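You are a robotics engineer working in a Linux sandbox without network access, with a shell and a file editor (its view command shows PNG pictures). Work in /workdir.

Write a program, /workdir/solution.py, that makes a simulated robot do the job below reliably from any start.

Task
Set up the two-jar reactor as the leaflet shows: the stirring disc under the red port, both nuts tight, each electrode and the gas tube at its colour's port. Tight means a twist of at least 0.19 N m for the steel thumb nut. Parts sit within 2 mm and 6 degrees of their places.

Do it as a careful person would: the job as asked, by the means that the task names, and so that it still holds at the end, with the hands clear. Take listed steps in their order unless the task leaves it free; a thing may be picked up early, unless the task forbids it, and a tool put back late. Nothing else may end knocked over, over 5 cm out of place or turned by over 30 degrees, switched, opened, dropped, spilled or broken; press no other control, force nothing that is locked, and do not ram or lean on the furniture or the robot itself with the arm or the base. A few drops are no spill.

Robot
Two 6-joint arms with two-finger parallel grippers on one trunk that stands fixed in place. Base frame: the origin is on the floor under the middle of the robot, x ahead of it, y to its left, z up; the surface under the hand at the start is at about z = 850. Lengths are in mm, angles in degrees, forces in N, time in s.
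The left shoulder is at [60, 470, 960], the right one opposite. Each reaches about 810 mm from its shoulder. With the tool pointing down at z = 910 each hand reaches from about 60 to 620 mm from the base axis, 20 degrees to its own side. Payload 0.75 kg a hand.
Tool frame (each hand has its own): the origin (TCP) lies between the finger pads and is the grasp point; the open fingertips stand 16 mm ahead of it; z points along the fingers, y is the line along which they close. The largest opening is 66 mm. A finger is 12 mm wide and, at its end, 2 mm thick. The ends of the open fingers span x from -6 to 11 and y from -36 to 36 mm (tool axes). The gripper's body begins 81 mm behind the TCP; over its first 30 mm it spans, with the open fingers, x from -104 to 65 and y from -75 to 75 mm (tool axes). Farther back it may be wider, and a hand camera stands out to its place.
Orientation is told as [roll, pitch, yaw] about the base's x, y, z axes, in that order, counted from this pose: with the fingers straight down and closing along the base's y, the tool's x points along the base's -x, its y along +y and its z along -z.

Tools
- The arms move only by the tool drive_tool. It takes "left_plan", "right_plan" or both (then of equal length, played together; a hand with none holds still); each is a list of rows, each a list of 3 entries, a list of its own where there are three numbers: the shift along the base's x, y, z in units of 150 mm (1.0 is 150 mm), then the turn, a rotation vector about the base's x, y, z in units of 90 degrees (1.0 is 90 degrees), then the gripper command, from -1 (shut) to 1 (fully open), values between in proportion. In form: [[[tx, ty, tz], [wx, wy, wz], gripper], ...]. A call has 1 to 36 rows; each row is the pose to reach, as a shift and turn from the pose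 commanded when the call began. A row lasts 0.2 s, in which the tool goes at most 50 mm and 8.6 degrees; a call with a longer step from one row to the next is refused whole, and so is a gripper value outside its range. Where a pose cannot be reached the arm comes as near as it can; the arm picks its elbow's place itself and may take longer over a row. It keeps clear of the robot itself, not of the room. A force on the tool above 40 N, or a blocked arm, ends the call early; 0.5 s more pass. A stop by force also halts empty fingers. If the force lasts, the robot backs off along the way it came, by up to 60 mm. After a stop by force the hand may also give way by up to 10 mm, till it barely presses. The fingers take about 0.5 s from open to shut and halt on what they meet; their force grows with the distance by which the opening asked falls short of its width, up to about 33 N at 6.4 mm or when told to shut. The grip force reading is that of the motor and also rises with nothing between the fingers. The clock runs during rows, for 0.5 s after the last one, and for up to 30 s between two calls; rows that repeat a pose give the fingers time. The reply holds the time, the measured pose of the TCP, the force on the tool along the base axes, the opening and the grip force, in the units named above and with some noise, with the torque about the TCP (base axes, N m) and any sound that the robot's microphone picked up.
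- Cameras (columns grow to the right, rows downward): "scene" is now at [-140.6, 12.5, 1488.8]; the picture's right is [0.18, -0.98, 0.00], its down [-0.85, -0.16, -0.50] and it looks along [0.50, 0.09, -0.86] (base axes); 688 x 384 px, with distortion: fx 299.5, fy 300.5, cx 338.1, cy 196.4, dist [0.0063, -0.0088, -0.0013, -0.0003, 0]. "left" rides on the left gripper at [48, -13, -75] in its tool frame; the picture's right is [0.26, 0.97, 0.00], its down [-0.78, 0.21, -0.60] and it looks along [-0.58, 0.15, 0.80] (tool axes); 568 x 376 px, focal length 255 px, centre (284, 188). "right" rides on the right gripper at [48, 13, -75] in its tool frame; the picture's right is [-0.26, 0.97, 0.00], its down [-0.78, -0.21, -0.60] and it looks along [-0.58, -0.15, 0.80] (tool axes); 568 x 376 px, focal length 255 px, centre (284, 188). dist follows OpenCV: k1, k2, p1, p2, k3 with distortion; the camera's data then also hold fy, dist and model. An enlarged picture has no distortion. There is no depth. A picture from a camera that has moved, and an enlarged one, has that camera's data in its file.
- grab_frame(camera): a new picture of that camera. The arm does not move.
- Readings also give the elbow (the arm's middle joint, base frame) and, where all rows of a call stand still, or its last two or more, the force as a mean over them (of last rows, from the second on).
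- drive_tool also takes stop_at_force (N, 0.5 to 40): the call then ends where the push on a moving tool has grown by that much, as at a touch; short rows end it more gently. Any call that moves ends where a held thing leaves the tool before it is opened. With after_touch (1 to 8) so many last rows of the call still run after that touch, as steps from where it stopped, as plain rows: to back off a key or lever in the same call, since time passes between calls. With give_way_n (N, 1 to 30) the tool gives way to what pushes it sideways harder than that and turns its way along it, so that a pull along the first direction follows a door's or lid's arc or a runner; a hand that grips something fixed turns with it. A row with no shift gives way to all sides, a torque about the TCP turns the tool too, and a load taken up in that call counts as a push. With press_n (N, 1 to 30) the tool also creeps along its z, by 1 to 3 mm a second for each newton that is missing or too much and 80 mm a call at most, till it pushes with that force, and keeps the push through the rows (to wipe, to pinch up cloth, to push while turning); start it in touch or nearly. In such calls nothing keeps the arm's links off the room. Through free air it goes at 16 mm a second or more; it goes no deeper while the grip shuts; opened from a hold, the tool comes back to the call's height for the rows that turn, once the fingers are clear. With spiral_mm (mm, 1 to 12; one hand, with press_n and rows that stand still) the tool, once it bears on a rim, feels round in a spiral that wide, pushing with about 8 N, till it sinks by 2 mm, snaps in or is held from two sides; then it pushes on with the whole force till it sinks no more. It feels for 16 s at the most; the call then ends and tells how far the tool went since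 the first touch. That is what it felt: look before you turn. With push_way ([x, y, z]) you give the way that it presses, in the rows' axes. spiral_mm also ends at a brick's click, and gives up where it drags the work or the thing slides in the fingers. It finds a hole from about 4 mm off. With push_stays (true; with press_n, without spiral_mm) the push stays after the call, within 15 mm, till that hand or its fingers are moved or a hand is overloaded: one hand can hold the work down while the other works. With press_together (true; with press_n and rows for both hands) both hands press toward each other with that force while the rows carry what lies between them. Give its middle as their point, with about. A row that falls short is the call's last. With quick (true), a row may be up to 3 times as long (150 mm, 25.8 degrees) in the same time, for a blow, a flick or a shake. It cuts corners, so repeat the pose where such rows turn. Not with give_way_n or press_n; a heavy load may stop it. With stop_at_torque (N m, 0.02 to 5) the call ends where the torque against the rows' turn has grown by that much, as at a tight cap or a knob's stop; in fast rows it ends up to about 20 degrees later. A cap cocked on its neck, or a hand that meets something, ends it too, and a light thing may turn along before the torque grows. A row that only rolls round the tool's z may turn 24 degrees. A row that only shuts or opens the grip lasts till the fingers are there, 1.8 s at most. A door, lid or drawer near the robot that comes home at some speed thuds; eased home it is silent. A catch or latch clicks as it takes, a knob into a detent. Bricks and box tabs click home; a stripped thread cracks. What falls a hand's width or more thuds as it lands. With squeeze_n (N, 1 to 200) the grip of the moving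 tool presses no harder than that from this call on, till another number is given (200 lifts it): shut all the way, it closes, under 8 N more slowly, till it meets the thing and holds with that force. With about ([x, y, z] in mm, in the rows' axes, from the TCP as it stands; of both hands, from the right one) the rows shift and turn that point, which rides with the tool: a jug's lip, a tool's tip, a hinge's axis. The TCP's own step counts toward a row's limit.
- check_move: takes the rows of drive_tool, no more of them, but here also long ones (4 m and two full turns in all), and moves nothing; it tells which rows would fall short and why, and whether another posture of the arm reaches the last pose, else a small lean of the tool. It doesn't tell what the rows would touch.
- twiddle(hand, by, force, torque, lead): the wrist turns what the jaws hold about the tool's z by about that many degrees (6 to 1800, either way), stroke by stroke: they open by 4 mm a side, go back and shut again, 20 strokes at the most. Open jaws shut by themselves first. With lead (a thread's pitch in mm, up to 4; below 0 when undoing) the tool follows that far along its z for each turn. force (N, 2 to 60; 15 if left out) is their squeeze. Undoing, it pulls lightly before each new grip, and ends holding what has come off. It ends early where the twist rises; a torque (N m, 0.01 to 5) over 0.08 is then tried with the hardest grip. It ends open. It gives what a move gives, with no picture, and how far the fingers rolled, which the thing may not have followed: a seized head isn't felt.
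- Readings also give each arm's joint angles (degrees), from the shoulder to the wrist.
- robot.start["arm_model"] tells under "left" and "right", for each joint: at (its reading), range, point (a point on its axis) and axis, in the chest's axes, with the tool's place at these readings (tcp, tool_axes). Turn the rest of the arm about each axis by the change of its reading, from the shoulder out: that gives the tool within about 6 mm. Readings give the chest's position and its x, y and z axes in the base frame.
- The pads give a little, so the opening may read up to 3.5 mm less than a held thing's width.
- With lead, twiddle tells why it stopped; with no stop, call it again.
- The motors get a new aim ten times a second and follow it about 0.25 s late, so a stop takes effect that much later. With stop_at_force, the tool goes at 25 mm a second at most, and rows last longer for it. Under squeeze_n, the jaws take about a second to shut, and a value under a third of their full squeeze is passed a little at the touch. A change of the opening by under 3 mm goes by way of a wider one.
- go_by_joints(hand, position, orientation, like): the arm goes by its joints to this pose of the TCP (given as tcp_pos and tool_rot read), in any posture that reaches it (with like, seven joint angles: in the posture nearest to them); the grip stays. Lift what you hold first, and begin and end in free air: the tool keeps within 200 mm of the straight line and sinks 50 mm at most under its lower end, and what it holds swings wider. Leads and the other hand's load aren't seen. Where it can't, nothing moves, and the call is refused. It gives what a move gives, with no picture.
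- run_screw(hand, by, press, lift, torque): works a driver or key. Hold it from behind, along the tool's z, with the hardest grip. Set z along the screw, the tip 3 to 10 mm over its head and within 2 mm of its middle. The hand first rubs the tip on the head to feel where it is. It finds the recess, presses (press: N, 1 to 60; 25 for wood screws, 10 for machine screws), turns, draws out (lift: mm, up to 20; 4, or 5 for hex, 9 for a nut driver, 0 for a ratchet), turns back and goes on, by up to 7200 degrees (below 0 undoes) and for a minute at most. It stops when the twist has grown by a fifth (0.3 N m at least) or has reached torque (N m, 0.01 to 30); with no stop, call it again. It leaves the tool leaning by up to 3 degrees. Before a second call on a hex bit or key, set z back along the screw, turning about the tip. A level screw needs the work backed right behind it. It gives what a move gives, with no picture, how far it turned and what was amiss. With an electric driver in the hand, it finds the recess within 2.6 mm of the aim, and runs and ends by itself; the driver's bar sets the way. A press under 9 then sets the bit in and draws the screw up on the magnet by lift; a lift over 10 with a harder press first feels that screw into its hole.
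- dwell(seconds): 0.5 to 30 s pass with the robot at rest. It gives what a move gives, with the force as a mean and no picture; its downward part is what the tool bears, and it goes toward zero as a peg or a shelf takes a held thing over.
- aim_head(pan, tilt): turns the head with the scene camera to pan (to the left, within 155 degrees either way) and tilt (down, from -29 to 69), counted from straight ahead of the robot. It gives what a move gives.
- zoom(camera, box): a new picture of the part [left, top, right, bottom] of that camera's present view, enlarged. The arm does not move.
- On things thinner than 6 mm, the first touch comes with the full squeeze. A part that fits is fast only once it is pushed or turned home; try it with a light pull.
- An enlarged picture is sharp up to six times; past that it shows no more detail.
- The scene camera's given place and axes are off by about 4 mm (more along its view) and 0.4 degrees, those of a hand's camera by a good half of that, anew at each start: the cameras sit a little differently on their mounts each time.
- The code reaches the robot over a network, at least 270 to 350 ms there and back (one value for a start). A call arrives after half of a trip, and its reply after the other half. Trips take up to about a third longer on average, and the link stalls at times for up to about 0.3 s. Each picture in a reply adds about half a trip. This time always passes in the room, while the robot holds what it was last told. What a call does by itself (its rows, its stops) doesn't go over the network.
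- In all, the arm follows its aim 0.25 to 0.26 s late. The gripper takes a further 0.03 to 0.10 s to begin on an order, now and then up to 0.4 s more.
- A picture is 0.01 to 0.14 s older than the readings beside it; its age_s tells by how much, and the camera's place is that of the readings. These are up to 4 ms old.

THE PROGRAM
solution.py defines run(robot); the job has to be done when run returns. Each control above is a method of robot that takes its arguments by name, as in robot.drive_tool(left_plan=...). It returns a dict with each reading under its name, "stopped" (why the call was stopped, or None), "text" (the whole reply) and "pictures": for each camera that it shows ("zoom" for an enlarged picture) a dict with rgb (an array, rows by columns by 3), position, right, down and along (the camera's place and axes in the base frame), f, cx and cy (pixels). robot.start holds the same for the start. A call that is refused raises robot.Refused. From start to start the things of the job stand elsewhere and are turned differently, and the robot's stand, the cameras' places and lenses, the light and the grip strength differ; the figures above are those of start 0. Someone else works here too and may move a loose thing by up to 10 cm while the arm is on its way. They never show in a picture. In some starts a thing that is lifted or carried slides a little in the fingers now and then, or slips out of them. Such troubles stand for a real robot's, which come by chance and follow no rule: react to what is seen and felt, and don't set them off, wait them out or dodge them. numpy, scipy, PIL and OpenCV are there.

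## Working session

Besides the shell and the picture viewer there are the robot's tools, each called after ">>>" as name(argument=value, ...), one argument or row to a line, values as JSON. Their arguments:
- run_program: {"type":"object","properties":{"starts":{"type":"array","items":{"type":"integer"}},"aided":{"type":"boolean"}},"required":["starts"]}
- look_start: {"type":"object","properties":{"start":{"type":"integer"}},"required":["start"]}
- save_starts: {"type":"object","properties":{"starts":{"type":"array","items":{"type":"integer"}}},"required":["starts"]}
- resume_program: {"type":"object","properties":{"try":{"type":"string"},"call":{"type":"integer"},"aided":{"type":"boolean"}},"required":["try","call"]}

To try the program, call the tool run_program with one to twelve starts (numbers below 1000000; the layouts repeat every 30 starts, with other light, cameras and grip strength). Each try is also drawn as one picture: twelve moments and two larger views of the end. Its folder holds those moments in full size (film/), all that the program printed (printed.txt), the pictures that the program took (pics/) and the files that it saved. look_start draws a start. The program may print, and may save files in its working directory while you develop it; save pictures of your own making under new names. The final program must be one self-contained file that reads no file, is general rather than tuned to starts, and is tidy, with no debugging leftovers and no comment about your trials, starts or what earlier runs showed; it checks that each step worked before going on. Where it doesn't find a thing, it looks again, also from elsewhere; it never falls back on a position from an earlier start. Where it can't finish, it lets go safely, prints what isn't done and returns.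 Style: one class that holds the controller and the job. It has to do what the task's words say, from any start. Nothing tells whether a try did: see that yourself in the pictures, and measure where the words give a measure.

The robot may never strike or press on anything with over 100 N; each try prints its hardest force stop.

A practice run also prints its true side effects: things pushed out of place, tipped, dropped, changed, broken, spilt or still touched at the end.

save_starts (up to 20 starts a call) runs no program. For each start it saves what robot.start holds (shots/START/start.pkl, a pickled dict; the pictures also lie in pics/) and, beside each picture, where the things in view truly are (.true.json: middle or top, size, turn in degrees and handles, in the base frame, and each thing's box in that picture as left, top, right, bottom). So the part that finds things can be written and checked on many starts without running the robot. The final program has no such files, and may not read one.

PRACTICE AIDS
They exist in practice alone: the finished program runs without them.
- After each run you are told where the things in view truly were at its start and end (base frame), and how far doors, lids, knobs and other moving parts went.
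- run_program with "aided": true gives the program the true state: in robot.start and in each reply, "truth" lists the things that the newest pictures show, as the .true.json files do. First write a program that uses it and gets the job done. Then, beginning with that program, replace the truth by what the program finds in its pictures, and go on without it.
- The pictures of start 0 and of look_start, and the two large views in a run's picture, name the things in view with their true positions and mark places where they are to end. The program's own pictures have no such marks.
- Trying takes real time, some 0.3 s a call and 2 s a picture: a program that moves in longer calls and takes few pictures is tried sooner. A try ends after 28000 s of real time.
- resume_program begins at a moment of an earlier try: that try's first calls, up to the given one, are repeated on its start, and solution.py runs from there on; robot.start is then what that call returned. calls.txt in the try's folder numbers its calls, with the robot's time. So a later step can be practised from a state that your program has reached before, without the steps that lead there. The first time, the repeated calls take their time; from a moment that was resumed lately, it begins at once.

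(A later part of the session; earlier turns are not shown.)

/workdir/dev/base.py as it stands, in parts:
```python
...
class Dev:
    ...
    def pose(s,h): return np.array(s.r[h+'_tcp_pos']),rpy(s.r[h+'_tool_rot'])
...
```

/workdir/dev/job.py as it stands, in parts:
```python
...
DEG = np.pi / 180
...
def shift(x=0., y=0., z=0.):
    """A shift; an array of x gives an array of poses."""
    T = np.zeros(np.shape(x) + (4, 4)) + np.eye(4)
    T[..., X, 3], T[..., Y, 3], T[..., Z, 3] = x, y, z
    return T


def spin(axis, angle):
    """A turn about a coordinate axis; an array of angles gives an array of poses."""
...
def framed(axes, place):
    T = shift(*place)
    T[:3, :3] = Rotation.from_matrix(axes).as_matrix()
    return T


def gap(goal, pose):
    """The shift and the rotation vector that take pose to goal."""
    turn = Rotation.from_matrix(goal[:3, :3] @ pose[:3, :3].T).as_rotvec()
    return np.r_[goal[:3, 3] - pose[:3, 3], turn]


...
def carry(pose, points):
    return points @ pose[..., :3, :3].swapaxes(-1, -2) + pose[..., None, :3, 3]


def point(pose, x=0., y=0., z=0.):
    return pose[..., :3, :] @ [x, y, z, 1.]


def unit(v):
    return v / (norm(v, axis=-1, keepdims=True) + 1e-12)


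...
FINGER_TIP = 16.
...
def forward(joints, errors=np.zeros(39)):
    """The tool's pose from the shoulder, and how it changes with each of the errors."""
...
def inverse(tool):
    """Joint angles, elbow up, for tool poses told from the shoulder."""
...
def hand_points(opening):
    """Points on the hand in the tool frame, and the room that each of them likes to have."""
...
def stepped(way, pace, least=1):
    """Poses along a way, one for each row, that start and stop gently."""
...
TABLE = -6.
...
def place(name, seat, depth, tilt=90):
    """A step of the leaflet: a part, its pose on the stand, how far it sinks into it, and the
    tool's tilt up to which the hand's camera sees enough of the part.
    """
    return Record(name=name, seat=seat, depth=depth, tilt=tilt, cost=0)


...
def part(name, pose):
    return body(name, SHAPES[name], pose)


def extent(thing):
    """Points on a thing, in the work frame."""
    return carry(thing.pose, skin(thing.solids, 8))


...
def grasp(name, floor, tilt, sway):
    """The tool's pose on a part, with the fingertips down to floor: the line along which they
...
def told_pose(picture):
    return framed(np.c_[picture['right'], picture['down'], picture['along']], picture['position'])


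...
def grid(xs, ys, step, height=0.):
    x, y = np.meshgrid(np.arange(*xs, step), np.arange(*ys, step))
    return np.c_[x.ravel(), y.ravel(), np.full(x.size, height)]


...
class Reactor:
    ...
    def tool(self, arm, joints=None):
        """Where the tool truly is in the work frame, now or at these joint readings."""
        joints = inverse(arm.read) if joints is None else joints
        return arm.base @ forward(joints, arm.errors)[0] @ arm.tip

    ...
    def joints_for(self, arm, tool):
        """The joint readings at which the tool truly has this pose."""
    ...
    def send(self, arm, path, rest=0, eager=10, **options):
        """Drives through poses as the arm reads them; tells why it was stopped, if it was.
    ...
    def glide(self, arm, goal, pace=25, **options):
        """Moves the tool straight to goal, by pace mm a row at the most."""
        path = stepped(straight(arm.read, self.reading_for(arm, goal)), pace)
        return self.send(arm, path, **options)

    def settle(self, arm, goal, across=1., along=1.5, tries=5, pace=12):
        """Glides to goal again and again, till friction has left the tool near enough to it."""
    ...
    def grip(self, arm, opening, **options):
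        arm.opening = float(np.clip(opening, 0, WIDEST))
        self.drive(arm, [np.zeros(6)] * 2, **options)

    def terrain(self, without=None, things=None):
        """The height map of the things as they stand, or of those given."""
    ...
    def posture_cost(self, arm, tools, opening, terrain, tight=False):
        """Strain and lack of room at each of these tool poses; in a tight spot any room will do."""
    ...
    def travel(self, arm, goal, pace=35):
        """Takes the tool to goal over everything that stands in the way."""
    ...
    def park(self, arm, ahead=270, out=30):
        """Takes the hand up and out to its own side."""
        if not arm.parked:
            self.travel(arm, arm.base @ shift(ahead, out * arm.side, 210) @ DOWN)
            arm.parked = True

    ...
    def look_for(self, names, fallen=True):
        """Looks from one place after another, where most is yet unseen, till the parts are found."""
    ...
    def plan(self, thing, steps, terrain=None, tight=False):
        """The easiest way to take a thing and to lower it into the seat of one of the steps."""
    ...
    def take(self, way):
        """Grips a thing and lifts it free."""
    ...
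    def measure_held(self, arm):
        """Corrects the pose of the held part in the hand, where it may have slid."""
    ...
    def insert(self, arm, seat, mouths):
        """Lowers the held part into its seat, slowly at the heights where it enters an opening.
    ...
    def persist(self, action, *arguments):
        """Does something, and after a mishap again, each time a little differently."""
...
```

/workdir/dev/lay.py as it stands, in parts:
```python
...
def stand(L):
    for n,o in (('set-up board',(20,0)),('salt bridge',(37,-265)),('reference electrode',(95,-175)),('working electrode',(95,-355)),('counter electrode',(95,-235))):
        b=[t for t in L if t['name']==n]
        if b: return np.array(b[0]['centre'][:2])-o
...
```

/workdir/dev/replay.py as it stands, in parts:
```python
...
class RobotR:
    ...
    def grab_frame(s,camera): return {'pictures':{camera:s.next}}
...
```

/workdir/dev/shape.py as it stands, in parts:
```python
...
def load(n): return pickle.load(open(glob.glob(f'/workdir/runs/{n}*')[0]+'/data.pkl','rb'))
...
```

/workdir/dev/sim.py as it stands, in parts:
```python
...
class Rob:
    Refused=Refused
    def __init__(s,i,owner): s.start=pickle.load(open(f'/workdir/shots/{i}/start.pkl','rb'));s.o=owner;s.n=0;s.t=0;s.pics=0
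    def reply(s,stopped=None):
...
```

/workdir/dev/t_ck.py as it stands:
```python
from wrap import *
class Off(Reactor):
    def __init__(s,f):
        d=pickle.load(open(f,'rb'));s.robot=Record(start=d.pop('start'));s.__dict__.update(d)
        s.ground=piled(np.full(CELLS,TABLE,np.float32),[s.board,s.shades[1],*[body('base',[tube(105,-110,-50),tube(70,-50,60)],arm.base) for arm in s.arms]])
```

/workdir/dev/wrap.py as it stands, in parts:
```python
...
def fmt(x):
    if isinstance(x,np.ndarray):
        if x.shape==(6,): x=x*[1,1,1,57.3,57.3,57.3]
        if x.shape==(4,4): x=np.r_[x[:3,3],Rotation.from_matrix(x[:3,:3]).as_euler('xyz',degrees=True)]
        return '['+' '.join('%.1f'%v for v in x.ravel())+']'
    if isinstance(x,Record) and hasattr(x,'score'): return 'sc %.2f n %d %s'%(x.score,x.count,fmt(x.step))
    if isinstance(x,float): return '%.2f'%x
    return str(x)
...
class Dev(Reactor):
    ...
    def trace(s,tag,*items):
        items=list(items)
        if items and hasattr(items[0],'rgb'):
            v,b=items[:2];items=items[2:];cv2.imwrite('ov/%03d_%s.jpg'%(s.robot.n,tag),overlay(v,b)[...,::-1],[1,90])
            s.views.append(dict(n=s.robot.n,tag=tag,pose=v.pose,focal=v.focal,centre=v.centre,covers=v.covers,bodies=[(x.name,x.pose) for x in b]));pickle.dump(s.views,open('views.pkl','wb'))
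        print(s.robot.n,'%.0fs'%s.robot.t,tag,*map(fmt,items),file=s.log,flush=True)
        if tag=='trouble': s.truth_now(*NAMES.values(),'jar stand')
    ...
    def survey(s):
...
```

View /workdir/pics/m.png

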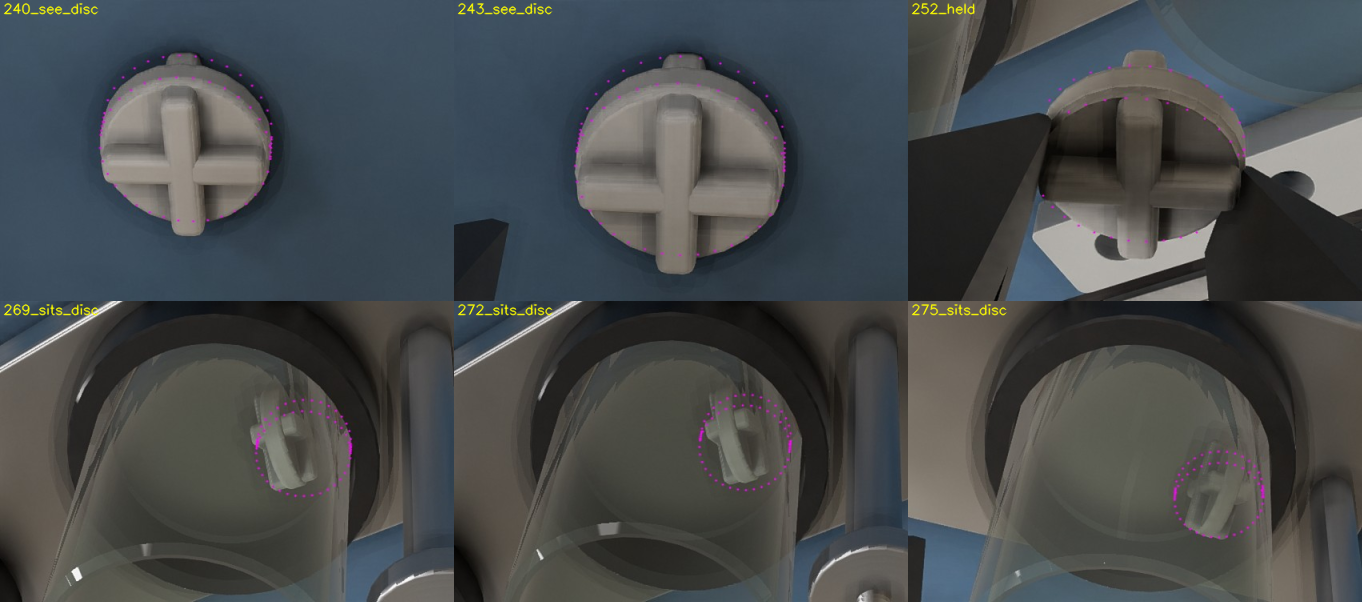

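```bash
cd /workdir/dev; cat > x_disc.py <<'E'
from wrap import *
class XD(Dev):
    def disc_truth(s,arm):
        for cam in (arm.name,'scene'):
            s.robot.grab_frame(camera=cam)
            for t in s.robot.now:
                if t['name']=='stirring disc': return np.array(t['centre'])-s.org,t['yaw'],t['tilt']
        return None
    def elbow(s):
        arm=s.arms[0];s.park(s.arms[1]);s.park(arm);q0=inverse(arm.read);out=[]
        def q(e): return np.array([30,28-(e-32)/2,e,0,60,0])*DEG
        s.send(arm,stepped(lambda t:forward(q0+t*(q(45)-q0))[0],35))
        for e in (32,28,24,21,18,15):
            a=inverse(arm.read);st=s.send(arm,[forward(a+t*(q(e)-a))[0] for t in (.3,.6,1)],1)
            out.append('%d:%.1f/%.1fmm%s'%(e,inverse(arm.read)[2]/DEG,norm(gap(arm.read,forward(q(e))[0])[:3]),'S' if st else ''))
        a=inverse(arm.read);s.send(arm,stepped(lambda t:forward(a+t*(q0-a))[0],35))
        print('elbow',*out)
    def trial(s):
        s.most=4;s.survey();first=int(os.getcwd().split('start')[1])
        if first in (3,4):
            with suppress(Exception): s.elbow()
        ter=s.terrain(things=[s.stand]+[b for b in s.loose if b.name!='disc'])
        g=grid((-55,90),(100,350),10);free=np.array([min(norm(p[:2]-extent(b)[:,:2],axis=1).min() for b in [s.stand,*s.loose] if b.name!='disc') for p in g])
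        spot=g[(np.minimum(free,60)-abs(g[:,1]-170)/30).argmax()];print('spot',spot,free.max())
        V=['p1.5','p8','p20','soft1.5','soft8'];res=[]
        for rep in range(15):
            v=V[(rep+first)%5];rib=(0,45)[(rep//5+first)%2];tilt=s.dice.choice([0,0,20,-15])
            tr=s.disc_truth(s.arms[0])
            def get():
                s.look_for(['disc']);d=[b for b in s.loose if b.name=='disc'][0]
                way=s.plan(d,[place('disc',inv(s.stand.pose)@shift(*spot[:2],47),0)]);arm=way.arm
                if tr and way.hold.tilt==0:
                    h=Record(pose=grasp('disc',5.5,tilt*DEG,0),tilt=tilt,sway=0)
                    turns=inv(shift(*-d.pose[:3,3])@d.pose)@spin(Z,(tr[1]+rib+np.arange(4)*90)*DEG)
                    c=s.posture_cost(arm,d.pose@turns@h.pose,30,s.terrain(without=d))
                    if c.min()<8: way.hold,way.turn=h,turns[c.argmin()]
                s.take(way);return way
            way=s.persist(get);arm=way.arm
            seat=shift(*spot[:2],47)@shift(*-(s.tool(arm)@arm.held.pose)[:3,3])@way.thing.pose@way.turn;seat[:3,3]=[*spot[:2],47]
            s.travel(arm,shift(z=15)@seat@inv(arm.held.pose))
            with suppress(Trouble): s.measure_held(arm)
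            s.settle(arm,seat@inv(arm.held.pose),1,1.5,4)
            a=s.disc_truth(arm);tool=s.tool(arm);w=arm.width
            if v.startswith('soft'): s.grip(arm,18.5)
            s.grip(arm,20+float(v.lstrip('psoft')));w2=arm.width;arm.held=None
            b=s.disc_truth(arm)
            if a and b:
                d=(b[0]-a[0])[:2];ang=(a[1]-np.arctan2(tool[1,0],tool[0,0])/DEG+45)%90-45
                r='%s rib %d tool %d held %d w %.1f>%.1f -> dx %.0f dy %.0f tilt %d'%(v,ang,way.hold.tilt,a[2],w,w2,d@unit(tool[:2,0]),d@unit(tool[:2,1]),b[2])
                s.trace('DROP',r);res.append(r)
            for k in range(4):
                if not b or not 30<b[2]<150: break
                arm.opening=0;R=framed(tool[:3,:3],(0,0,0));way_=point(spin(Z,k*70*DEG),1)
                p=np.r_[b[0][:2],15+FINGER_TIP]
                s.travel(arm,shift(*(p-22*way_))@R);s.glide(arm,shift(*(p+12*way_))@R,10);s.glide(arm,shift(z=40)@s.tool(arm));b=s.disc_truth(arm)
            if b: s.loose.append(part('disc',shift(*b[0][:2],0 if b[0][2]>3 else TABLE)))
            s.glide(arm,shift(z=20)@s.tool(arm))
        print(len(res),'drops')
E
cat > ../solution.py <<'E'
import sys
sys.path.insert(0,'/workdir/dev')
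from x_disc import *
def run(robot):
    try: XD(robot).trial()
    except (Enough,Trouble) as e: print('ended',e)
E
python3 -c "import x_disc"
```

```text
(no output)
```

>>> run_program(
  starts=[3,4,5,6,7,15,19,0],
  aided=true,
)

```text
start 3: the program ran to its end; ended at 633 s after 406 calls; force stops 8, the hardest at 48 N; side effects: none; picture: runs/027_start3/film.png
truly, at the start (base frame, mm): cell jar middle [357.0, 140.0, 891.0], turned -90.0 degrees; sealing collar middle [460.0, 226.0, 863.0], turned 175.0 degrees; cell jar middle [447.0, 149.0, 891.0], turned 96.0 degrees; sealing collar middle [379.0, 401.0, 857.0], turned -96.0 degrees; stirring disc middle [422.0, 288.0, 861.0], turned 31.0 degrees; cell lid middle [356.0, -339.0, 861.0], turned 75.0 degrees; bushing middle [301.0, 221.0, 865.0], turned 172.0 degrees; bushing middle [307.0, 136.0, 865.0], turned -84.0 degrees; working electrode middle [480.0, -395.0, 912.0], turned -90.0 degrees; reference electrode middle [480.0, -215.0, 912.0], turned -90.0 degrees; counter electrode middle [480.0, -275.0, 912.0], turned -90.0 degrees; gas tube middle [480.0, -335.0, 915.0], turned -90.0 degrees; salt bridge middle [422.0, -305.0, 930.0], turned -90.0 degrees; steel thumb nut middle [471.0, 46.0, 862.0], turned -104.0 degrees; steel thumb nut middle [480.0, -145.0, 862.0], turned -90.0 degrees; set-up board middle [405.0, -40.0, 891.0], turned -90.0 degrees
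truly, at the end (base frame, mm): cell jar middle [357.0, 140.0, 891.0], turned -90.0 degrees; sealing collar middle [460.0, 226.0, 863.0], turned 175.0 degrees; cell jar middle [447.0, 149.0, 891.0], turned 96.0 degrees; sealing collar middle [379.0, 401.0, 857.0], turned -96.0 degrees; stirring disc middle [371.0, 228.0, 861.0], turned 30.0 degrees; cell lid middle [356.0, -339.0, 861.0], turned 75.0 degrees; bushing middle [301.0, 221.0, 865.0], turned 172.0 degrees; bushing middle [307.0, 136.0, 865.0], turned -84.0 degrees; working electrode middle [480.0, -395.0, 912.0], turned -90.0 degrees; reference electrode middle [480.0, -215.0, 912.0], turned -90.0 degrees; counter electrode middle [480.0, -275.0, 912.0], turned -90.0 degrees; gas tube middle [480.0, -335.0, 915.0], turned -90.0 degrees; salt bridge middle [422.0, -305.0, 930.0], turned -90.0 degrees; steel thumb nut middle [471.0, 46.0, 862.0], turned -104.0 degrees; steel thumb nut middle [480.0, -145.0, 862.0], turned -90.0 degrees; jar stand middle [385.0, -40.0, 913.0], turned -90.0 degrees
survey 123s 37 pics cpu 74 missing []
elbow 32:67.4/287.0mmS 28:60.3/256.8mmS 24:41.1/142.9mmS 21:39.3/144.8mmS 18:35.0/145.7mmS 15:33.6/147.1mmS
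spot [-15.0 270.0   0.0] 82.40174045407892
15 drops

start 4: the program ran to its end; ended at 621 s after 398 calls; force stops 7, the hardest at 62 N; side effects: none; picture: runs/027_start4/film.png
truly, at the start (base frame, mm): cell jar middle [369.0, 182.0, 891.0], turned -70.0 degrees; sealing collar middle [334.0, 334.0, 863.0], turned 36.0 degrees; cell jar middle [474.0, 200.0, 891.0], turned -5.0 degrees; sealing collar middle [395.0, 482.0, 857.0], turned 54.0 degrees; cell lid middle [352.0, -318.0, 861.0], turned 98.0 degrees; bushing middle [396.0, -151.0, 865.0], turned -89.0 degrees; bushing middle [485.0, 288.0, 865.0], turned -88.0 degrees; working electrode middle [480.0, -345.0, 912.0], turned -90.0 degrees; reference electrode middle [480.0, -165.0, 912.0], turned -90.0 degrees; counter electrode middle [480.0, -225.0, 912.0], turned -90.0 degrees; gas tube middle [480.0, -285.0, 915.0], turned -90.0 degrees; salt bridge middle [422.0, -255.0, 930.0], turned -90.0 degrees; steel thumb nut middle [480.0, 115.0, 862.0], turned -90.0 degrees; steel thumb nut middle [480.0, -95.0, 862.0], turned -90.0 degrees; set-up board middle [405.0, 10.0, 891.0], turned -90.0 degrees; jar stand middle [385.0, 10.0, 913.0], turned -90.0 degrees
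truly, at the end (base frame, mm): cell jar middle [369.0, 182.0, 891.0], turned -70.0 degrees; sealing collar middle [334.0, 334.0, 863.0], turned 36.0 degrees; cell jar middle [474.0, 200.0, 891.0], turned -5.0 degrees; sealing collar middle [395.0, 482.0, 857.0], turned 54.0 degrees; stirring disc middle [399.0, 269.0, 861.0], turned -51.0 degrees; cell lid middle [352.0, -318.0, 861.0], turned 98.0 degrees; bushing middle [396.0, -151.0, 865.0], turned -89.0 degrees; reference electrode middle [480.0, -165.0, 912.0], turned -90.0 degrees; counter electrode middle [480.0, -225.0, 912.0], turned -90.0 degrees; salt bridge middle [422.0, -255.0, 930.0], turned -90.0 degrees; steel thumb nut middle [480.0, 115.0, 862.0], turned -90.0 degrees; two-jar reactor leaflet middle [617.0, 90.0, 983.0], turned -90.0 degrees; jar stand middle [385.0, 10.0, 913.0], turned -90.0 degrees; set-up board middle [405.0, 10.0, 891.0], turned -90.0 degrees; notebook middle [430.0, -695.0, 856.0], turned -94.0 degrees; red lead middle [645.0, -412.0, 852.0]
survey 123s 33 pics cpu 72 missing []
elbow 32:43.7/82.9mmS 28:41.0/83.0mmS 24:38.8/87.1mmS 21:37.6/89.7mmS 18:36.0/92.1mmS 15:33.7/94.5mmS
spot [ 15.0 260.0   0.0] 69.35560706273883
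15 drops

start 5: the program ran to its end; ended at 623 s after 399 calls; force stops 0; side effects: none; picture: runs/027_start5/film.png
truly, at the start (base frame, mm): cell jar middle [357.0, 190.0, 891.0], turned -90.0 degrees; sealing collar middle [339.0, 351.0, 863.0], turned 21.0 degrees; cell jar middle [446.0, 224.0, 891.0], turned 138.0 degrees; sealing collar middle [488.0, 374.0, 863.0], turned -75.0 degrees; stirring disc middle [371.0, 459.0, 855.0], turned 46.0 degrees; cell lid middle [319.0, -252.0, 861.0], turned -90.0 degrees; bushing middle [447.0, 4.0, 865.0], turned 49.0 degrees; bushing middle [389.0, -152.0, 865.0], turned 126.0 degrees; bushing middle [552.0, -163.0, 859.0], turned 75.0 degrees; working electrode middle [480.0, -345.0, 912.0], turned -90.0 degrees; reference electrode middle [480.0, -165.0, 912.0], turned -90.0 degrees; counter electrode middle [480.0, -225.0, 912.0], turned -90.0 degrees; gas tube middle [480.0, -285.0, 915.0], turned -90.0 degrees; salt bridge middle [422.0, -255.0, 930.0], turned -90.0 degrees; steel thumb nut middle [478.0, 126.0, 862.0], turned 101.0 degrees; notebook middle [430.0, -695.0, 856.0], turned -94.0 degrees
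truly, at the end (base frame, mm): cell jar middle [357.0, 190.0, 891.0], turned -90.0 degrees; sealing collar middle [339.0, 351.0, 863.0], turned 21.0 degrees; cell jar middle [446.0, 224.0, 891.0], turned 138.0 degrees; sealing collar middle [488.0, 374.0, 863.0], turned -75.0 degrees; stirring disc middle [417.0, 309.0, 861.0], turned 46.0 degrees; cell lid middle [319.0, -252.0, 861.0], turned -90.0 degrees; bushing middle [389.0, -152.0, 865.0], turned 126.0 degrees; reference electrode middle [480.0, -165.0, 912.0], turned -90.0 degrees; gas tube middle [480.0, -285.0, 915.0], turned -90.0 degrees; salt bridge middle [422.0, -255.0, 930.0], turned -90.0 degrees; steel thumb nut middle [478.0, 126.0, 862.0], turned 101.0 degrees; two-jar reactor leaflet middle [617.0, 90.0, 983.0], turned -90.0 degrees; jar stand middle [385.0, 10.0, 913.0], turned -90.0 degrees; set-up board middle [405.0, 10.0, 891.0], turned -90.0 degrees; notebook middle [430.0, -695.0, 856.0], turned -94.0 degrees
survey 123s 36 pics cpu 71 missing []
spot [ 35.0 300.0   0.0] 61.57303579879878
15 drops

start 6: the program ran to its end; ended at 601 s after 390 calls; force stops 0; side effects: none; picture: runs/027_start6/film.png
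truly, at the start (base frame, mm): cell jar middle [251.0, 173.0, 891.0], turned -132.0 degrees; sealing collar middle [231.0, 328.0, 863.0], turned -160.0 degrees; cell jar middle [362.0, 299.0, 891.0], turned 39.0 degrees; sealing collar middle [345.0, 465.0, 857.0], turned -42.0 degrees; stirring disc middle [305.0, 362.0, 861.0], turned -90.0 degrees; cell lid middle [243.0, -255.0, 861.0], turned -90.0 degrees; bushing middle [352.0, 55.0, 865.0], turned 134.0 degrees; bushing middle [353.0, -54.0, 865.0], turned 32.0 degrees; working electrode middle [380.0, -345.0, 912.0], turned -90.0 degrees; reference electrode middle [380.0, -165.0, 912.0], turned -90.0 degrees; counter electrode middle [380.0, -225.0, 912.0], turned -90.0 degrees; gas tube middle [380.0, -285.0, 915.0], turned -90.0 degrees; salt bridge middle [322.0, -255.0, 930.0], turned -90.0 degrees; steel thumb nut middle [380.0, 115.0, 862.0], turned -90.0 degrees; steel thumb nut middle [380.0, -95.0, 862.0], turned -90.0 degrees; jar stand middle [285.0, 10.0, 913.0], turned -90.0 degrees
truly, at the end (base frame, mm): cell jar middle [251.0, 173.0, 891.0], turned -131.0 degrees; sealing collar middle [231.0, 328.0, 863.0], turned -160.0 degrees; cell jar middle [362.0, 299.0, 891.0], turned 39.0 degrees; sealing collar middle [345.0, 465.0, 857.0], turned -42.0 degrees; stirring disc middle [339.0, 180.0, 861.0], turned 32.0 degrees; cell lid middle [243.0, -255.0, 861.0], turned -90.0 degrees; bushing middle [352.0, 55.0, 865.0], turned 134.0 degrees; bushing middle [353.0, -54.0, 865.0], turned 32.0 degrees; bushing middle [428.0, -228.0, 859.0], turned 1.0 degrees; working electrode middle [380.0, -345.0, 912.0], turned -90.0 degrees; reference electrode middle [380.0, -165.0, 912.0], turned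 -90.0 degrees; counter electrode middle [380.0, -225.0, 912.0], turned -90.0 degrees; gas tube middle [380.0, -285.0, 915.0], turned -90.0 degrees; salt bridge middle [322.0, -255.0, 930.0], turned -90.0 degrees; steel thumb nut middle [380.0, 115.0, 862.0], turned -90.0 degrees; steel thumb nut middle [380.0, -95.0, 862.0], turned -90.0 degrees
survey 117s 35 pics cpu 75 missing [] bushing(143,-235):3mm,0deg
spot [ 55.0 170.0   0.0] 73.29014077254135
15 drops

start 7: the program ran to its end; ended at 583 s after 359 calls; force stops 0; side effects: none; picture: runs/027_start7/film.png
truly, at the start (base frame, mm): cell jar middle [221.0, 399.0, 891.0], turned 99.0 degrees; sealing collar middle [229.0, 507.0, 862.0], turned 49.0 degrees; cell jar middle [355.0, 290.0, 891.0], turned -90.0 degrees; sealing collar middle [306.0, 397.0, 863.0], turned -152.0 degrees; stirring disc middle [338.0, 511.0, 855.0], turned -166.0 degrees; cell lid middle [243.0, -155.0, 861.0], turned -90.0 degrees; bushing middle [204.0, 311.0, 865.0], turned 76.0 degrees; bushing middle [220.0, 110.0, 865.0], turned 145.0 degrees; bushing middle [351.0, 96.0, 865.0], turned 137.0 degrees; working electrode middle [380.0, -245.0, 912.0], turned -90.0 degrees; reference electrode middle [380.0, -65.0, 912.0], turned -90.0 degrees; counter electrode middle [380.0, -125.0, 912.0], turned -90.0 degrees; gas tube middle [380.0, -185.0, 915.0], turned -90.0 degrees; salt bridge middle [322.0, -155.0, 930.0], turned -90.0 degrees; steel thumb nut middle [380.0, 215.0, 862.0], turned -90.0 degrees; steel thumb nut middle [365.0, 7.0, 862.0], turned 44.0 degrees
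truly, at the end (base frame, mm): cell jar middle [221.0, 399.0, 891.0], turned 99.0 degrees; cell jar middle [355.0, 290.0, 891.0], turned -90.0 degrees; sealing collar middle [306.0, 397.0, 863.0], turned -152.0 degrees; stirring disc middle [269.0, 278.0, 861.0], turned -165.0 degrees; cell lid middle [243.0, -155.0, 861.0], turned -90.0 degrees; bushing middle [204.0, 311.0, 865.0], turned 76.0 degrees; bushing middle [220.0, 110.0, 865.0], turned 145.0 degrees; bushing middle [351.0, 96.0, 865.0], turned 137.0 degrees; working electrode middle [380.0, -245.0, 912.0], turned -90.0 degrees; reference electrode middle [380.0, -65.0, 912.0], turned -90.0 degrees; counter electrode middle [380.0, -125.0, 912.0], turned -90.0 degrees; gas tube middle [380.0, -185.0, 915.0], turned -90.0 degrees; salt bridge middle [322.0, -155.0, 930.0], turned -90.0 degrees; steel thumb nut middle [380.0, 215.0, 862.0], turned -90.0 degrees; steel thumb nut middle [365.0, 7.0, 862.0], turned 44.0 degrees; jar stand middle [285.0, 110.0, 913.0], turned -90.0 degrees
survey 106s 26 pics cpu 66 missing [] collar(-55,397):3mm,12deg
spot [-15.0 170.0   0.0] 58.371888800264344
15 drops

start 15: the program ran to its end; ended at 571 s after 390 calls; force stops 0; side effects: none; picture: runs/027_start15/film.png
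truly, at the start (base frame, mm): cell jar middle [422.0, 159.0, 891.0], turned 121.0 degrees; sealing collar middle [408.0, 427.0, 857.0], turned -87.0 degrees; cell jar middle [505.0, 140.0, 891.0], turned -90.0 degrees; sealing collar middle [518.0, 322.0, 863.0], turned 13.0 degrees; stirring disc middle [448.0, 237.0, 861.0], turned -150.0 degrees; cell lid middle [427.0, -287.0, 861.0], turned -89.0 degrees; bushing middle [605.0, -197.0, 859.0], turned -18.0 degrees; bushing middle [497.0, 208.0, 865.0], turned -35.0 degrees; working electrode middle [530.0, -395.0, 912.0], turned -90.0 degrees; reference electrode middle [530.0, -215.0, 912.0], turned -90.0 degrees; counter electrode middle [530.0, -275.0, 912.0], turned -90.0 degrees; gas tube middle [530.0, -335.0, 915.0], turned -90.0 degrees; salt bridge middle [472.0, -305.0, 930.0], turned -90.0 degrees; steel thumb nut middle [507.0, 78.0, 862.0], turned -42.0 degrees; jar stand middle [435.0, -40.0, 913.0], turned -90.0 degrees; notebook middle [480.0, -745.0, 856.0], turned -94.0 degrees
truly, at the end (base frame, mm): cell jar middle [422.0, 159.0, 891.0], turned 121.0 degrees; sealing collar middle [408.0, 427.0, 857.0], turned -87.0 degrees; cell jar middle [505.0, 140.0, 891.0], turned -90.0 degrees; sealing collar middle [518.0, 322.0, 863.0], turned 13.0 degrees; stirring disc middle [378.0, 241.0, 861.0], turned -151.0 degrees; cell lid middle [427.0, -287.0, 861.0], turned -89.0 degrees; bushing middle [497.0, 208.0, 865.0], turned -35.0 degrees; working electrode middle [530.0, -395.0, 912.0], turned -90.0 degrees; salt bridge middle [472.0, -305.0, 930.0], turned -90.0 degrees; steel thumb nut middle [507.0, 78.0, 862.0], turned -42.0 degrees; jar stand middle [435.0, -40.0, 913.0], turned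 -90.0 degrees; two-jar reactor leaflet middle [667.0, 40.0, 983.0], turned -90.0 degrees; set-up board middle [455.0, -40.0, 891.0], turned -90.0 degrees; notebook middle [480.0, -745.0, 856.0], turned -94.0 degrees
survey 116s 40 pics cpu 66 missing [] bushing(172,-159):3mm,0deg red(94,-358):3mm,0deg
spot [-55.0 280.0   0.0] 108.73975666281422
15 drops

start 19: the program ran to its end; ended at 570 s after 368 calls; force stops 0; side effects: none; picture: runs/027_start19/film.png
truly, at the start (base frame, mm): cell jar middle [257.0, 240.0, 891.0], turned -90.0 degrees; sealing collar middle [257.0, 335.0, 863.0], turned -90.0 degrees; cell jar middle [369.0, 277.0, 891.0], turned -160.0 degrees; sealing collar middle [381.0, 439.0, 863.0], turned 15.0 degrees; stirring disc middle [282.0, 457.0, 858.0], turned -171.0 degrees; cell lid middle [243.0, -205.0, 861.0], turned -90.0 degrees; bushing middle [387.0, 110.0, 868.0], turned -90.0 degrees; bushing middle [203.0, 311.0, 865.0], turned -36.0 degrees; bushing middle [205.0, 113.0, 865.0], turned -40.0 degrees; working electrode middle [380.0, -295.0, 912.0], turned -90.0 degrees; reference electrode middle [380.0, -115.0, 912.0], turned -90.0 degrees; counter electrode middle [380.0, -175.0, 912.0], turned -90.0 degrees; gas tube middle [380.0, -235.0, 915.0], turned -90.0 degrees; salt bridge middle [322.0, -205.0, 930.0], turned -90.0 degrees; steel thumb nut middle [370.0, 206.0, 862.0], turned 12.0 degrees; steel thumb nut middle [458.0, -103.0, 856.0], turned 169.0 degrees
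truly, at the end (base frame, mm): cell jar middle [257.0, 240.0, 891.0], turned -90.0 degrees; sealing collar middle [257.0, 335.0, 863.0], turned -90.0 degrees; cell jar middle [369.0, 277.0, 891.0], turned -160.0 degrees; sealing collar middle [381.0, 439.0, 863.0], turned 15.0 degrees; stirring disc middle [339.0, 362.0, 861.0], turned 89.0 degrees; cell lid middle [243.0, -205.0, 861.0], turned -90.0 degrees; bushing middle [387.0, 110.0, 868.0], turned -90.0 degrees; bushing middle [203.0, 311.0, 865.0], turned -37.0 degrees; bushing middle [205.0, 113.0, 865.0], turned -40.0 degrees; working electrode middle [380.0, -295.0, 912.0], turned -90.0 degrees; reference electrode middle [380.0, -115.0, 912.0], turned -90.0 degrees; counter electrode middle [380.0, -175.0, 912.0], turned -90.0 degrees; gas tube middle [380.0, -235.0, 915.0], turned -90.0 degrees; salt bridge middle [322.0, -205.0, 930.0], turned -90.0 degrees; steel thumb nut middle [370.0, 206.0, 862.0], turned 12.0 degrees; two-jar reactor leaflet middle [517.0, 140.0, 983.0], turned -90.0 degrees
survey 104s 25 pics cpu 67 missing [] disc(-2,395):1mm,16deg
spot [ 55.0 300.0   0.0] 57.42488434733011
15 drops

start 0: the program ran to its end; ended at 561 s after 366 calls; force stops 0; side effects: none; picture: runs/027_start0/film.png
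truly, at the start (base frame, mm): cell jar middle [257.0, 287.0, 891.0], turned -3.0 degrees; sealing collar middle [342.0, 473.0, 857.0], turned 102.0 degrees; cell jar middle [341.0, 171.0, 891.0], turned 94.0 degrees; sealing collar middle [386.0, 379.0, 863.0], turned -17.0 degrees; stirring disc middle [323.0, 330.0, 861.0], turned 68.0 degrees; cell lid middle [243.0, -255.0, 861.0], turned -90.0 degrees; bushing middle [329.0, 226.0, 865.0], turned 105.0 degrees; bushing middle [214.0, 59.0, 865.0], turned 155.0 degrees; working electrode middle [380.0, -345.0, 912.0], turned -90.0 degrees; reference electrode middle [380.0, -165.0, 912.0], turned -90.0 degrees; counter electrode middle [380.0, -225.0, 912.0], turned -90.0 degrees; gas tube middle [380.0, -285.0, 915.0], turned -90.0 degrees; salt bridge middle [322.0, -255.0, 930.0], turned -90.0 degrees; steel thumb nut middle [368.0, 107.0, 862.0], turned 74.0 degrees; steel thumb nut middle [387.0, -117.0, 862.0], turned -25.0 degrees; set-up board middle [305.0, 10.0, 891.0], turned -90.0 degrees
truly, at the end (base frame, mm): cell jar middle [257.0, 287.0, 891.0], turned -3.0 degrees; sealing collar middle [342.0, 473.0, 857.0], turned 102.0 degrees; cell jar middle [341.0, 171.0, 891.0], turned 94.0 degrees; sealing collar middle [386.0, 379.0, 863.0], turned -17.0 degrees; stirring disc middle [229.0, 179.0, 861.0], turned 71.0 degrees; cell lid middle [243.0, -255.0, 861.0], turned -90.0 degrees; bushing middle [214.0, 59.0, 865.0], turned 155.0 degrees; bushing middle [435.0, -191.0, 859.0], turned 172.0 degrees; working electrode middle [380.0, -345.0, 912.0], turned -90.0 degrees; reference electrode middle [380.0, -165.0, 912.0], turned -90.0 degrees; counter electrode middle [380.0, -225.0,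 912.0], turned -90.0 degrees; gas tube middle [380.0, -285.0, 915.0], turned -90.0 degrees; salt bridge middle [322.0, -255.0, 930.0], turned -90.0 degrees; steel thumb nut middle [368.0, 107.0, 862.0], turned 74.0 degrees; steel thumb nut middle [387.0, -117.0, 862.0], turned -25.0 degrees; jar stand middle [285.0, 10.0, 913.0], turned -90.0 degrees
survey 119s 35 pics cpu 74 missing [] disc(37,322):3mm,0deg
spot [-55.0 170.0   0.0] 72.37264676657888
15 drops
```

```bash
cd /workdir/runs; grep -h DROP 027_start*/log.txt | cut -d' ' -f4- | sort | awk '{k=$1; n[k]++; d=sqrt($12*$12+$14*$14); s[k]+=d; if(d>2.5)b[k]++; if($16>30&&$16<150)e[k]++; if(d>2.5||$16>0) print} END{for(k in n) print k,n[k],"mean",s[k]/n[k],"far",b[k],"edge",e[k]}'; grep -v "None |" 027_start4/calls.log | cut -c1-420 | head -3
```

```text
p1.5 rib -44 tool 0 held 180 w 18.0>20.9 -> dx -1 dy 0 tilt 180
p1.5 rib -44 tool 20 held 177 w 18.1>21.5 -> dx -4 dy -1 tilt 180
p1.5 rib -44 tool 20 held 178 w 18.1>21.1 -> dx -1 dy 1 tilt 180
p1.5 rib 0 tool 0 held 5 w 18.3>21.4 -> dx -4 dy -4 tilt 0
p1.5 rib 0 tool 20 held 177 w 18.2>21.4 -> dx -16 dy -2 tilt 90
p1.5 rib 31 tool 0 held 179 w 18.4>21.4 -> dx 1 dy 0 tilt 180
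p20 rib -1 tool -15 held 1 w 18.5>40.3 -> dx -2 dy -3 tilt 0
p20 rib -44 tool -15 held 179 w 18.0>40.1 -> dx 0 dy 0 tilt 180
p20 rib -44 tool 0 held 179 w 18.3>40.0 -> dx 0 dy 0 tilt 180
p20 rib -44 tool 20 held 4 w 18.0>40.0 -> dx -22 dy 6 tilt 180
p20 rib 0 tool 0 held 175 w 18.5>40.5 -> dx -3 dy -0 tilt 180
p20 rib 0 tool 20 held 178 w 18.5>40.4 -> dx -1 dy -1 tilt 180
p20 rib 44 tool 0 held 6 w 18.0>40.3 -> dx -2 dy -3 tilt 0
p20 rib 44 tool 20 held 4 w 18.2>39.8 -> dx -2 dy 2 tilt 0
p8 rib -44 tool 0 held 6 w 18.2>28.3 -> dx -6 dy -0 tilt 0
p8 rib 0 tool -15 held 176 w 18.5>28.5 -> dx 1 dy 0 tilt 180
p8 rib 0 tool 0 held 178 w 18.7>27.8 -> dx 0 dy 0 tilt 180
p8 rib 44 tool 0 held 176 w 18.4>28.1 -> dx 0 dy 0 tilt 180
p8 rib 44 tool 20 held 180 w 18.2>28.1 -> dx 0 dy 0 tilt 180
soft1.5 rib -43 tool 0 held 180 w 18.2>21.8 -> dx -0 dy 1 tilt 180
soft1.5 rib -44 tool 20 held 3 w 18.0>21.3 -> dx -3 dy 1 tilt 0
soft1.5 rib -44 tool 5 held 5 w 18.0>21.1 -> dx -3 dy 2 tilt 0
soft1.5 rib 0 tool 0 held 175 w 18.8>21.7 -> dx 1 dy -7 tilt 180
soft1.5 rib 0 tool 20 held 179 w 18.3>21.2 -> dx 0 dy 0 tilt 180
soft1.5 rib 32 tool -5 held 180 w 18.3>20.8 -> dx 0 dy 1 tilt 180
soft1.5 rib 44 tool -15 held 179 w 18.2>22.1 -> dx 0 dy 0 tilt 180
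soft1.5 rib 44 tool 0 held 6 w 18.2>21.9 -> dx -4 dy -1 tilt 0
soft8 rib -1 tool 0 held 179 w 18.4>28.3 -> dx 0 dy 0 tilt 180
soft8 rib -44 tool 0 held 179 w 18.2>27.6 -> dx -1 dy -4 tilt 180
soft8 rib -44 tool 0 held 6 w 18.1>28.0 -> dx -3 dy -0 tilt 0
soft8 rib 0 tool -15 held 179 w 18.2>28.3 -> dx -1 dy 0 tilt 180
soft8 rib 0 tool 0 held 5 w 18.3>28.3 -> dx -7 dy -3 tilt 0
soft8 rib 11 tool -5 held 23 w 18.2>28.1 -> dx 0 dy -32 tilt 180
soft8 rib 44 tool 0 held 175 w 18.2>27.9 -> dx -1 dy 0 tilt 180
soft8 24 mean 2.33971 far 4 edge 
soft1.5 24 mean 1.24127 far 4 edge 
p20 24 mean 1.99615 far 5 edge 
p1.5 24 mean 1.72671 far 3 edge 1
p8 24 mean 0.838708 far 1 edge 
47 133.0 drive_tool {'left_plan': 13} stopped in row 9 (left hand): the force on the tool passed its limit at 40 N (the readings are from after the stop); the commanded pose is now the measured one | left joints allow a turn about the tool's z of: [170.0, -170.0] / stops so far: 1, the hardest at 40 N / stopped in row 9 (left hand): the force on the tool passed its limit at 40 N (the readings are from after the stop)
48 135.2 drive_tool {'left_plan': 7} stopped in row 7 (left hand): the force on the tool passed its limit at 40 N (the readings are from after the stop); the commanded pose is now the measured one | left joints allow a turn about the tool's z of: [170.0, -170.0] / stops so far: 2, the hardest at 40 N / stopped in row 7 (left hand): the force on the tool passed its limit at 40 N (the readings are from after the stop);
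49 136.7 drive_tool {'left_plan': 4} stopped in row 3 (left hand): the force on the tool passed its limit at 40 N (the readings are from after the stop); the commanded pose is now the measured one | left joints allow a turn about the tool's z of: [170.0, -170.0] / stops so far: 3, the hardest at 40 N / stopped in row 3 (left hand): the force on the tool passed its limit at 40 N (the readings are from after the stop);
```

View /workdir/runs/027_start4/film.png

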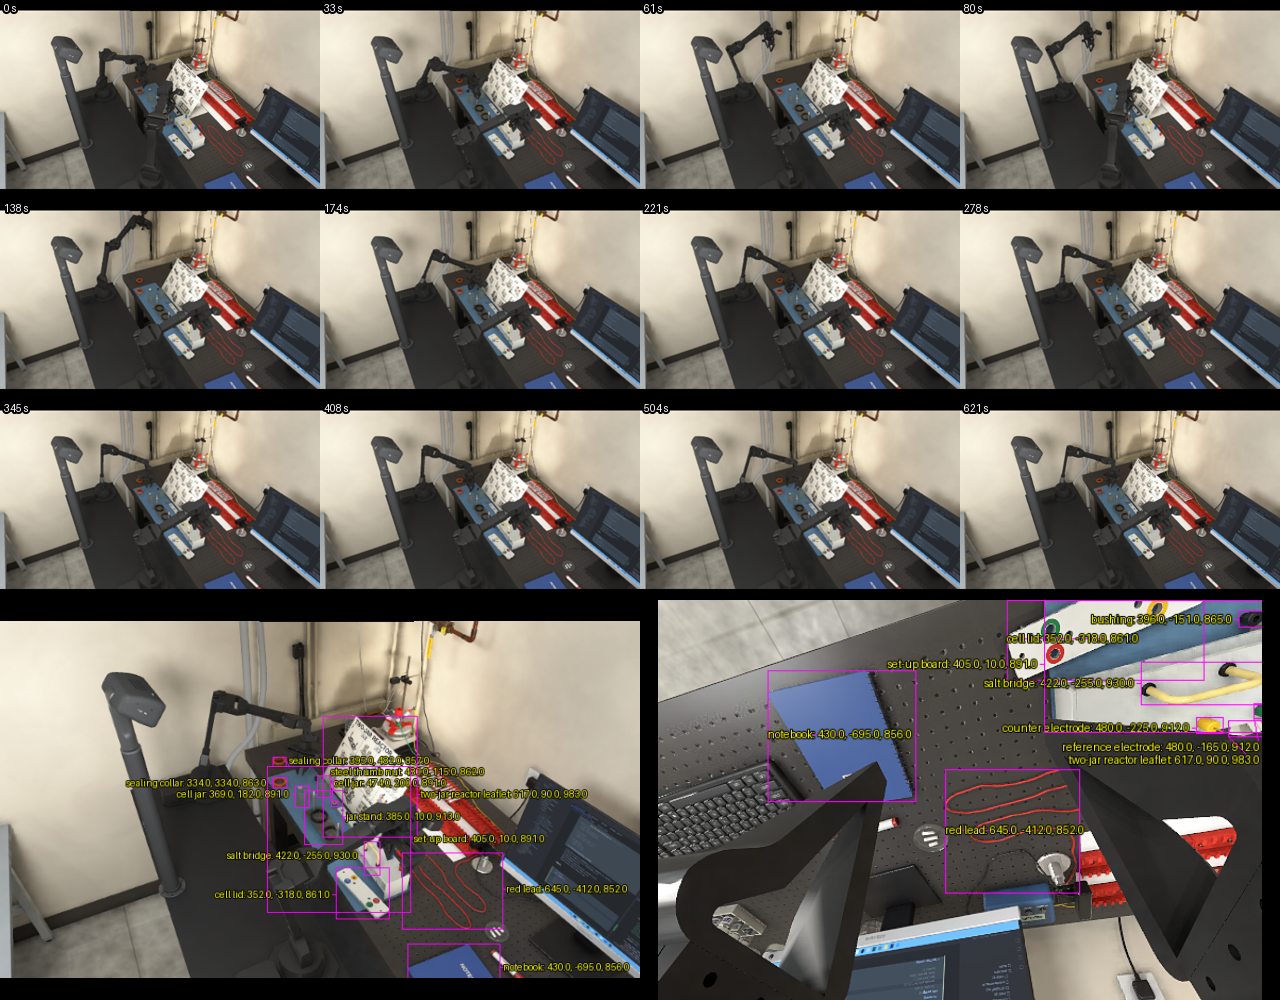

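```bash
cd /workdir/dev; ls ../runs/027_start4 | head -20; sed -n 45,56p ../runs/027_start4/calls.txt | cut -c1-300; cat > t_c.py <<'E'
from t_ck import *
import glob
for st in (3,4):
    s=Off(sorted(glob.glob('/workdir/runs/027_start%d/ck*.pkl'%st),key=lambda f:int(f.split('ck')[-1][:-4]))[0]);arm=s.arms[0]
    q0=s.joints_for(arm,arm.base@shift(270,30,210)@DOWN);q1=np.array([30,21.5,45,0,60,0])*DEG
    P=stepped(lambda t:forward(q0+t*(q1-q0))[0],35)
    print(st,len(P),s.org)
    for k,p in enumerate(P):
        T=s.tool(arm,inverse(p));pts=carry(T,hand_points(66)[0]);print(k+1,fmt(T[:3,3]),'max y pt',fmt(pts[pts[:,1].argmax()]))
E
python3 t_c.py; grep -v "None |" ../runs/027_start3/calls.log | cut -c1-120 | head -3
```

```text
calls.log
calls.txt
ck115.pkl
ck135.pkl
ck155.pkl
ck177.pkl
ck205.pkl
ck229.pkl
ck250.pkl
ck274.pkl
ck301.pkl
ck323.pkl
ck343.pkl
ck368.pkl
ck389.pkl
ck45.pkl
ck66.pkl
ck87.pkl
film
film.png
45 124.6 s zoom
46 130.4 s drive_tool
47 133.0 s drive_tool
48 135.2 s drive_tool
49 136.7 s drive_tool
50 138.1 s drive_tool
51 139.5 s drive_tool
52 140.8 s drive_tool
53 142.1 s drive_tool
54 145.8 s drive_tool
55 147.0 s grab_frame
56 151.2 s drive_tool
3 13 [385.0 -40.0 856.0]
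1 [-32.8 540.5 315.4] max y pt [-18.3 615.4 397.2]
2 [-4.1 555.3 317.6] max y pt [1.3 629.6 401.0]
3 [23.6 572.1 320.0] max y pt [20.0 645.2 404.5]
4 [50.3 590.8 322.8] max y pt [37.7 662.3 407.9]
5 [75.6 611.5 325.8] max y pt [54.2 680.6 411.0]
6 [99.4 633.8 329.0] max y pt [69.3 700.2 413.9]
7 [121.5 657.8 332.5] max y pt [82.9 720.8 416.5]
8 [141.6 683.1 336.2] max y pt [94.9 742.4 418.8]
9 [159.7 709.8 340.1] max y pt [105.3 764.8 420.9]
10 [175.6 737.4 344.1] max y pt [113.8 787.8 422.6]
11 [189.1 765.9 348.3] max y pt [157.5 811.8 390.3]
12 [200.2 795.0 352.5] max y pt [164.3 838.3 393.9]
13 [204.0 806.8 354.2] max y pt [166.3 848.9 395.3]
4 13 [385.0  10.0 856.0]
1 [-36.5 510.0 315.6] max y pt [-22.3 584.7 397.6]
2 [-9.0 525.3 317.4] max y pt [-4.4 598.8 401.5]
3 [17.7 542.1 319.6] max y pt [12.7 614.0 405.2]
4 [43.3 560.5 322.4] max y pt [28.8 630.2 408.7]
5 [67.7 580.3 325.6] max y pt [43.9 647.3 412.0]
6 [90.8 601.4 329.3] max y pt [57.7 665.1 415.1]
7 [112.2 623.7 333.3] max y pt [70.3 683.7 417.9]
8 [132.0 646.9 337.8] max y pt [81.5 702.9 420.4]
9 [149.9 671.0 342.6] max y pt [91.4 722.6 422.7]
10 [165.9 695.7 347.7] max y pt [99.7 742.6 424.7]
11 [179.9 721.0 353.0] max y pt [145.2 765.2 394.4]
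12 [191.7 746.5 358.6] max y pt [152.5 788.1 398.7]
13 [195.9 756.8 360.8] max y pt [154.9 797.2 400.4]
51 136.1 drive_tool {'left_plan': 13} stopped in row 6 (left hand): the force on the tool passed its limit at 40 N (the 
52 137.5 drive_tool {'left_plan': 9} stopped in row 3 (left hand): the force on the tool passed its limit at 40 N (the r
53 139.0 drive_tool {'left_plan': 8} stopped in row 3 (left hand): the force on the tool passed its limit at 40 N (the r
```

View /workdir/shots/3/pics/000_scene.png

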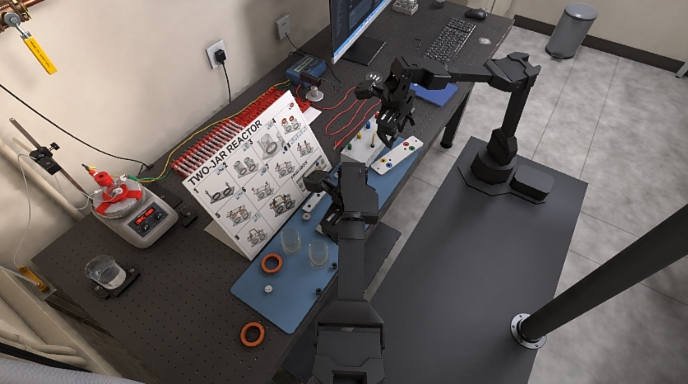

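```bash
cd /workdir/dev; cat > t_map.py <<'E'
from wrap import *
db=pickle.load(open('db.pkl','rb'))
ims=[]
for i in (3,7,13,0):
    st=pickle.load(open(f'/workdir/shots/{i}/start.pkl','rb'));p=st['pictures']['scene'];org=db[i][0]
    xs=np.arange(560,-200,-2.);ys=np.arange(800,-700,-2.)
    Yg,Xg=np.meshgrid(ys,xs);P=np.stack([Xg,Yg,0*Xg-6],-1)+org
    T=told_pose(p);L=(P-T[:3,3])@T[:3,:3]
    K=np.array([[p['f'],0,p['cx']],[0,p.get('fy',p['f']),p['cy']],[0,0,1]])
    uv=cv2.projectPoints(L.reshape(-1,3),np.zeros(3),np.zeros(3),K,np.array(p.get('dist',[0]*5),float))[0].reshape(*Xg.shape,2).astype(np.float32)
    im=cv2.remap(p['rgb'],uv[...,0],uv[...,1],cv2.INTER_CUBIC);im=(255*(im/255.)**.7).astype(np.uint8)
    for x in range(-100,501,100):
        r=int((560-x)/2);im[r,::4]=(255,255,0);cv2.putText(im,str(x),(0,r),0,.4,(255,255,0))
    for y in range(-600,801,100):
        c=int((800-y)/2);im[::4,c]=(255,255,0);cv2.putText(im,str(y),(c,375),0,.4,(255,255,0))
    ims.append(im);print(i,org,T[:3,3]-org)
cv2.imwrite('/workdir/pics/m.png',np.vstack([np.hstack(ims[:2]),np.hstack(ims[2:])])[...,::-1])
E
python3 t_map.py
```

```text
3 [385.0 -40.0 856.0] [-323.5  518.6  930.3]
7 [285.0 110.0 856.0] [-447.3 -611.9  940.2]
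13 [435.0  10.0 856.0] [-667.2 -747.1  824.7]
0 [285.0  10.0 856.0] [-425.6    2.5  632.8]
```

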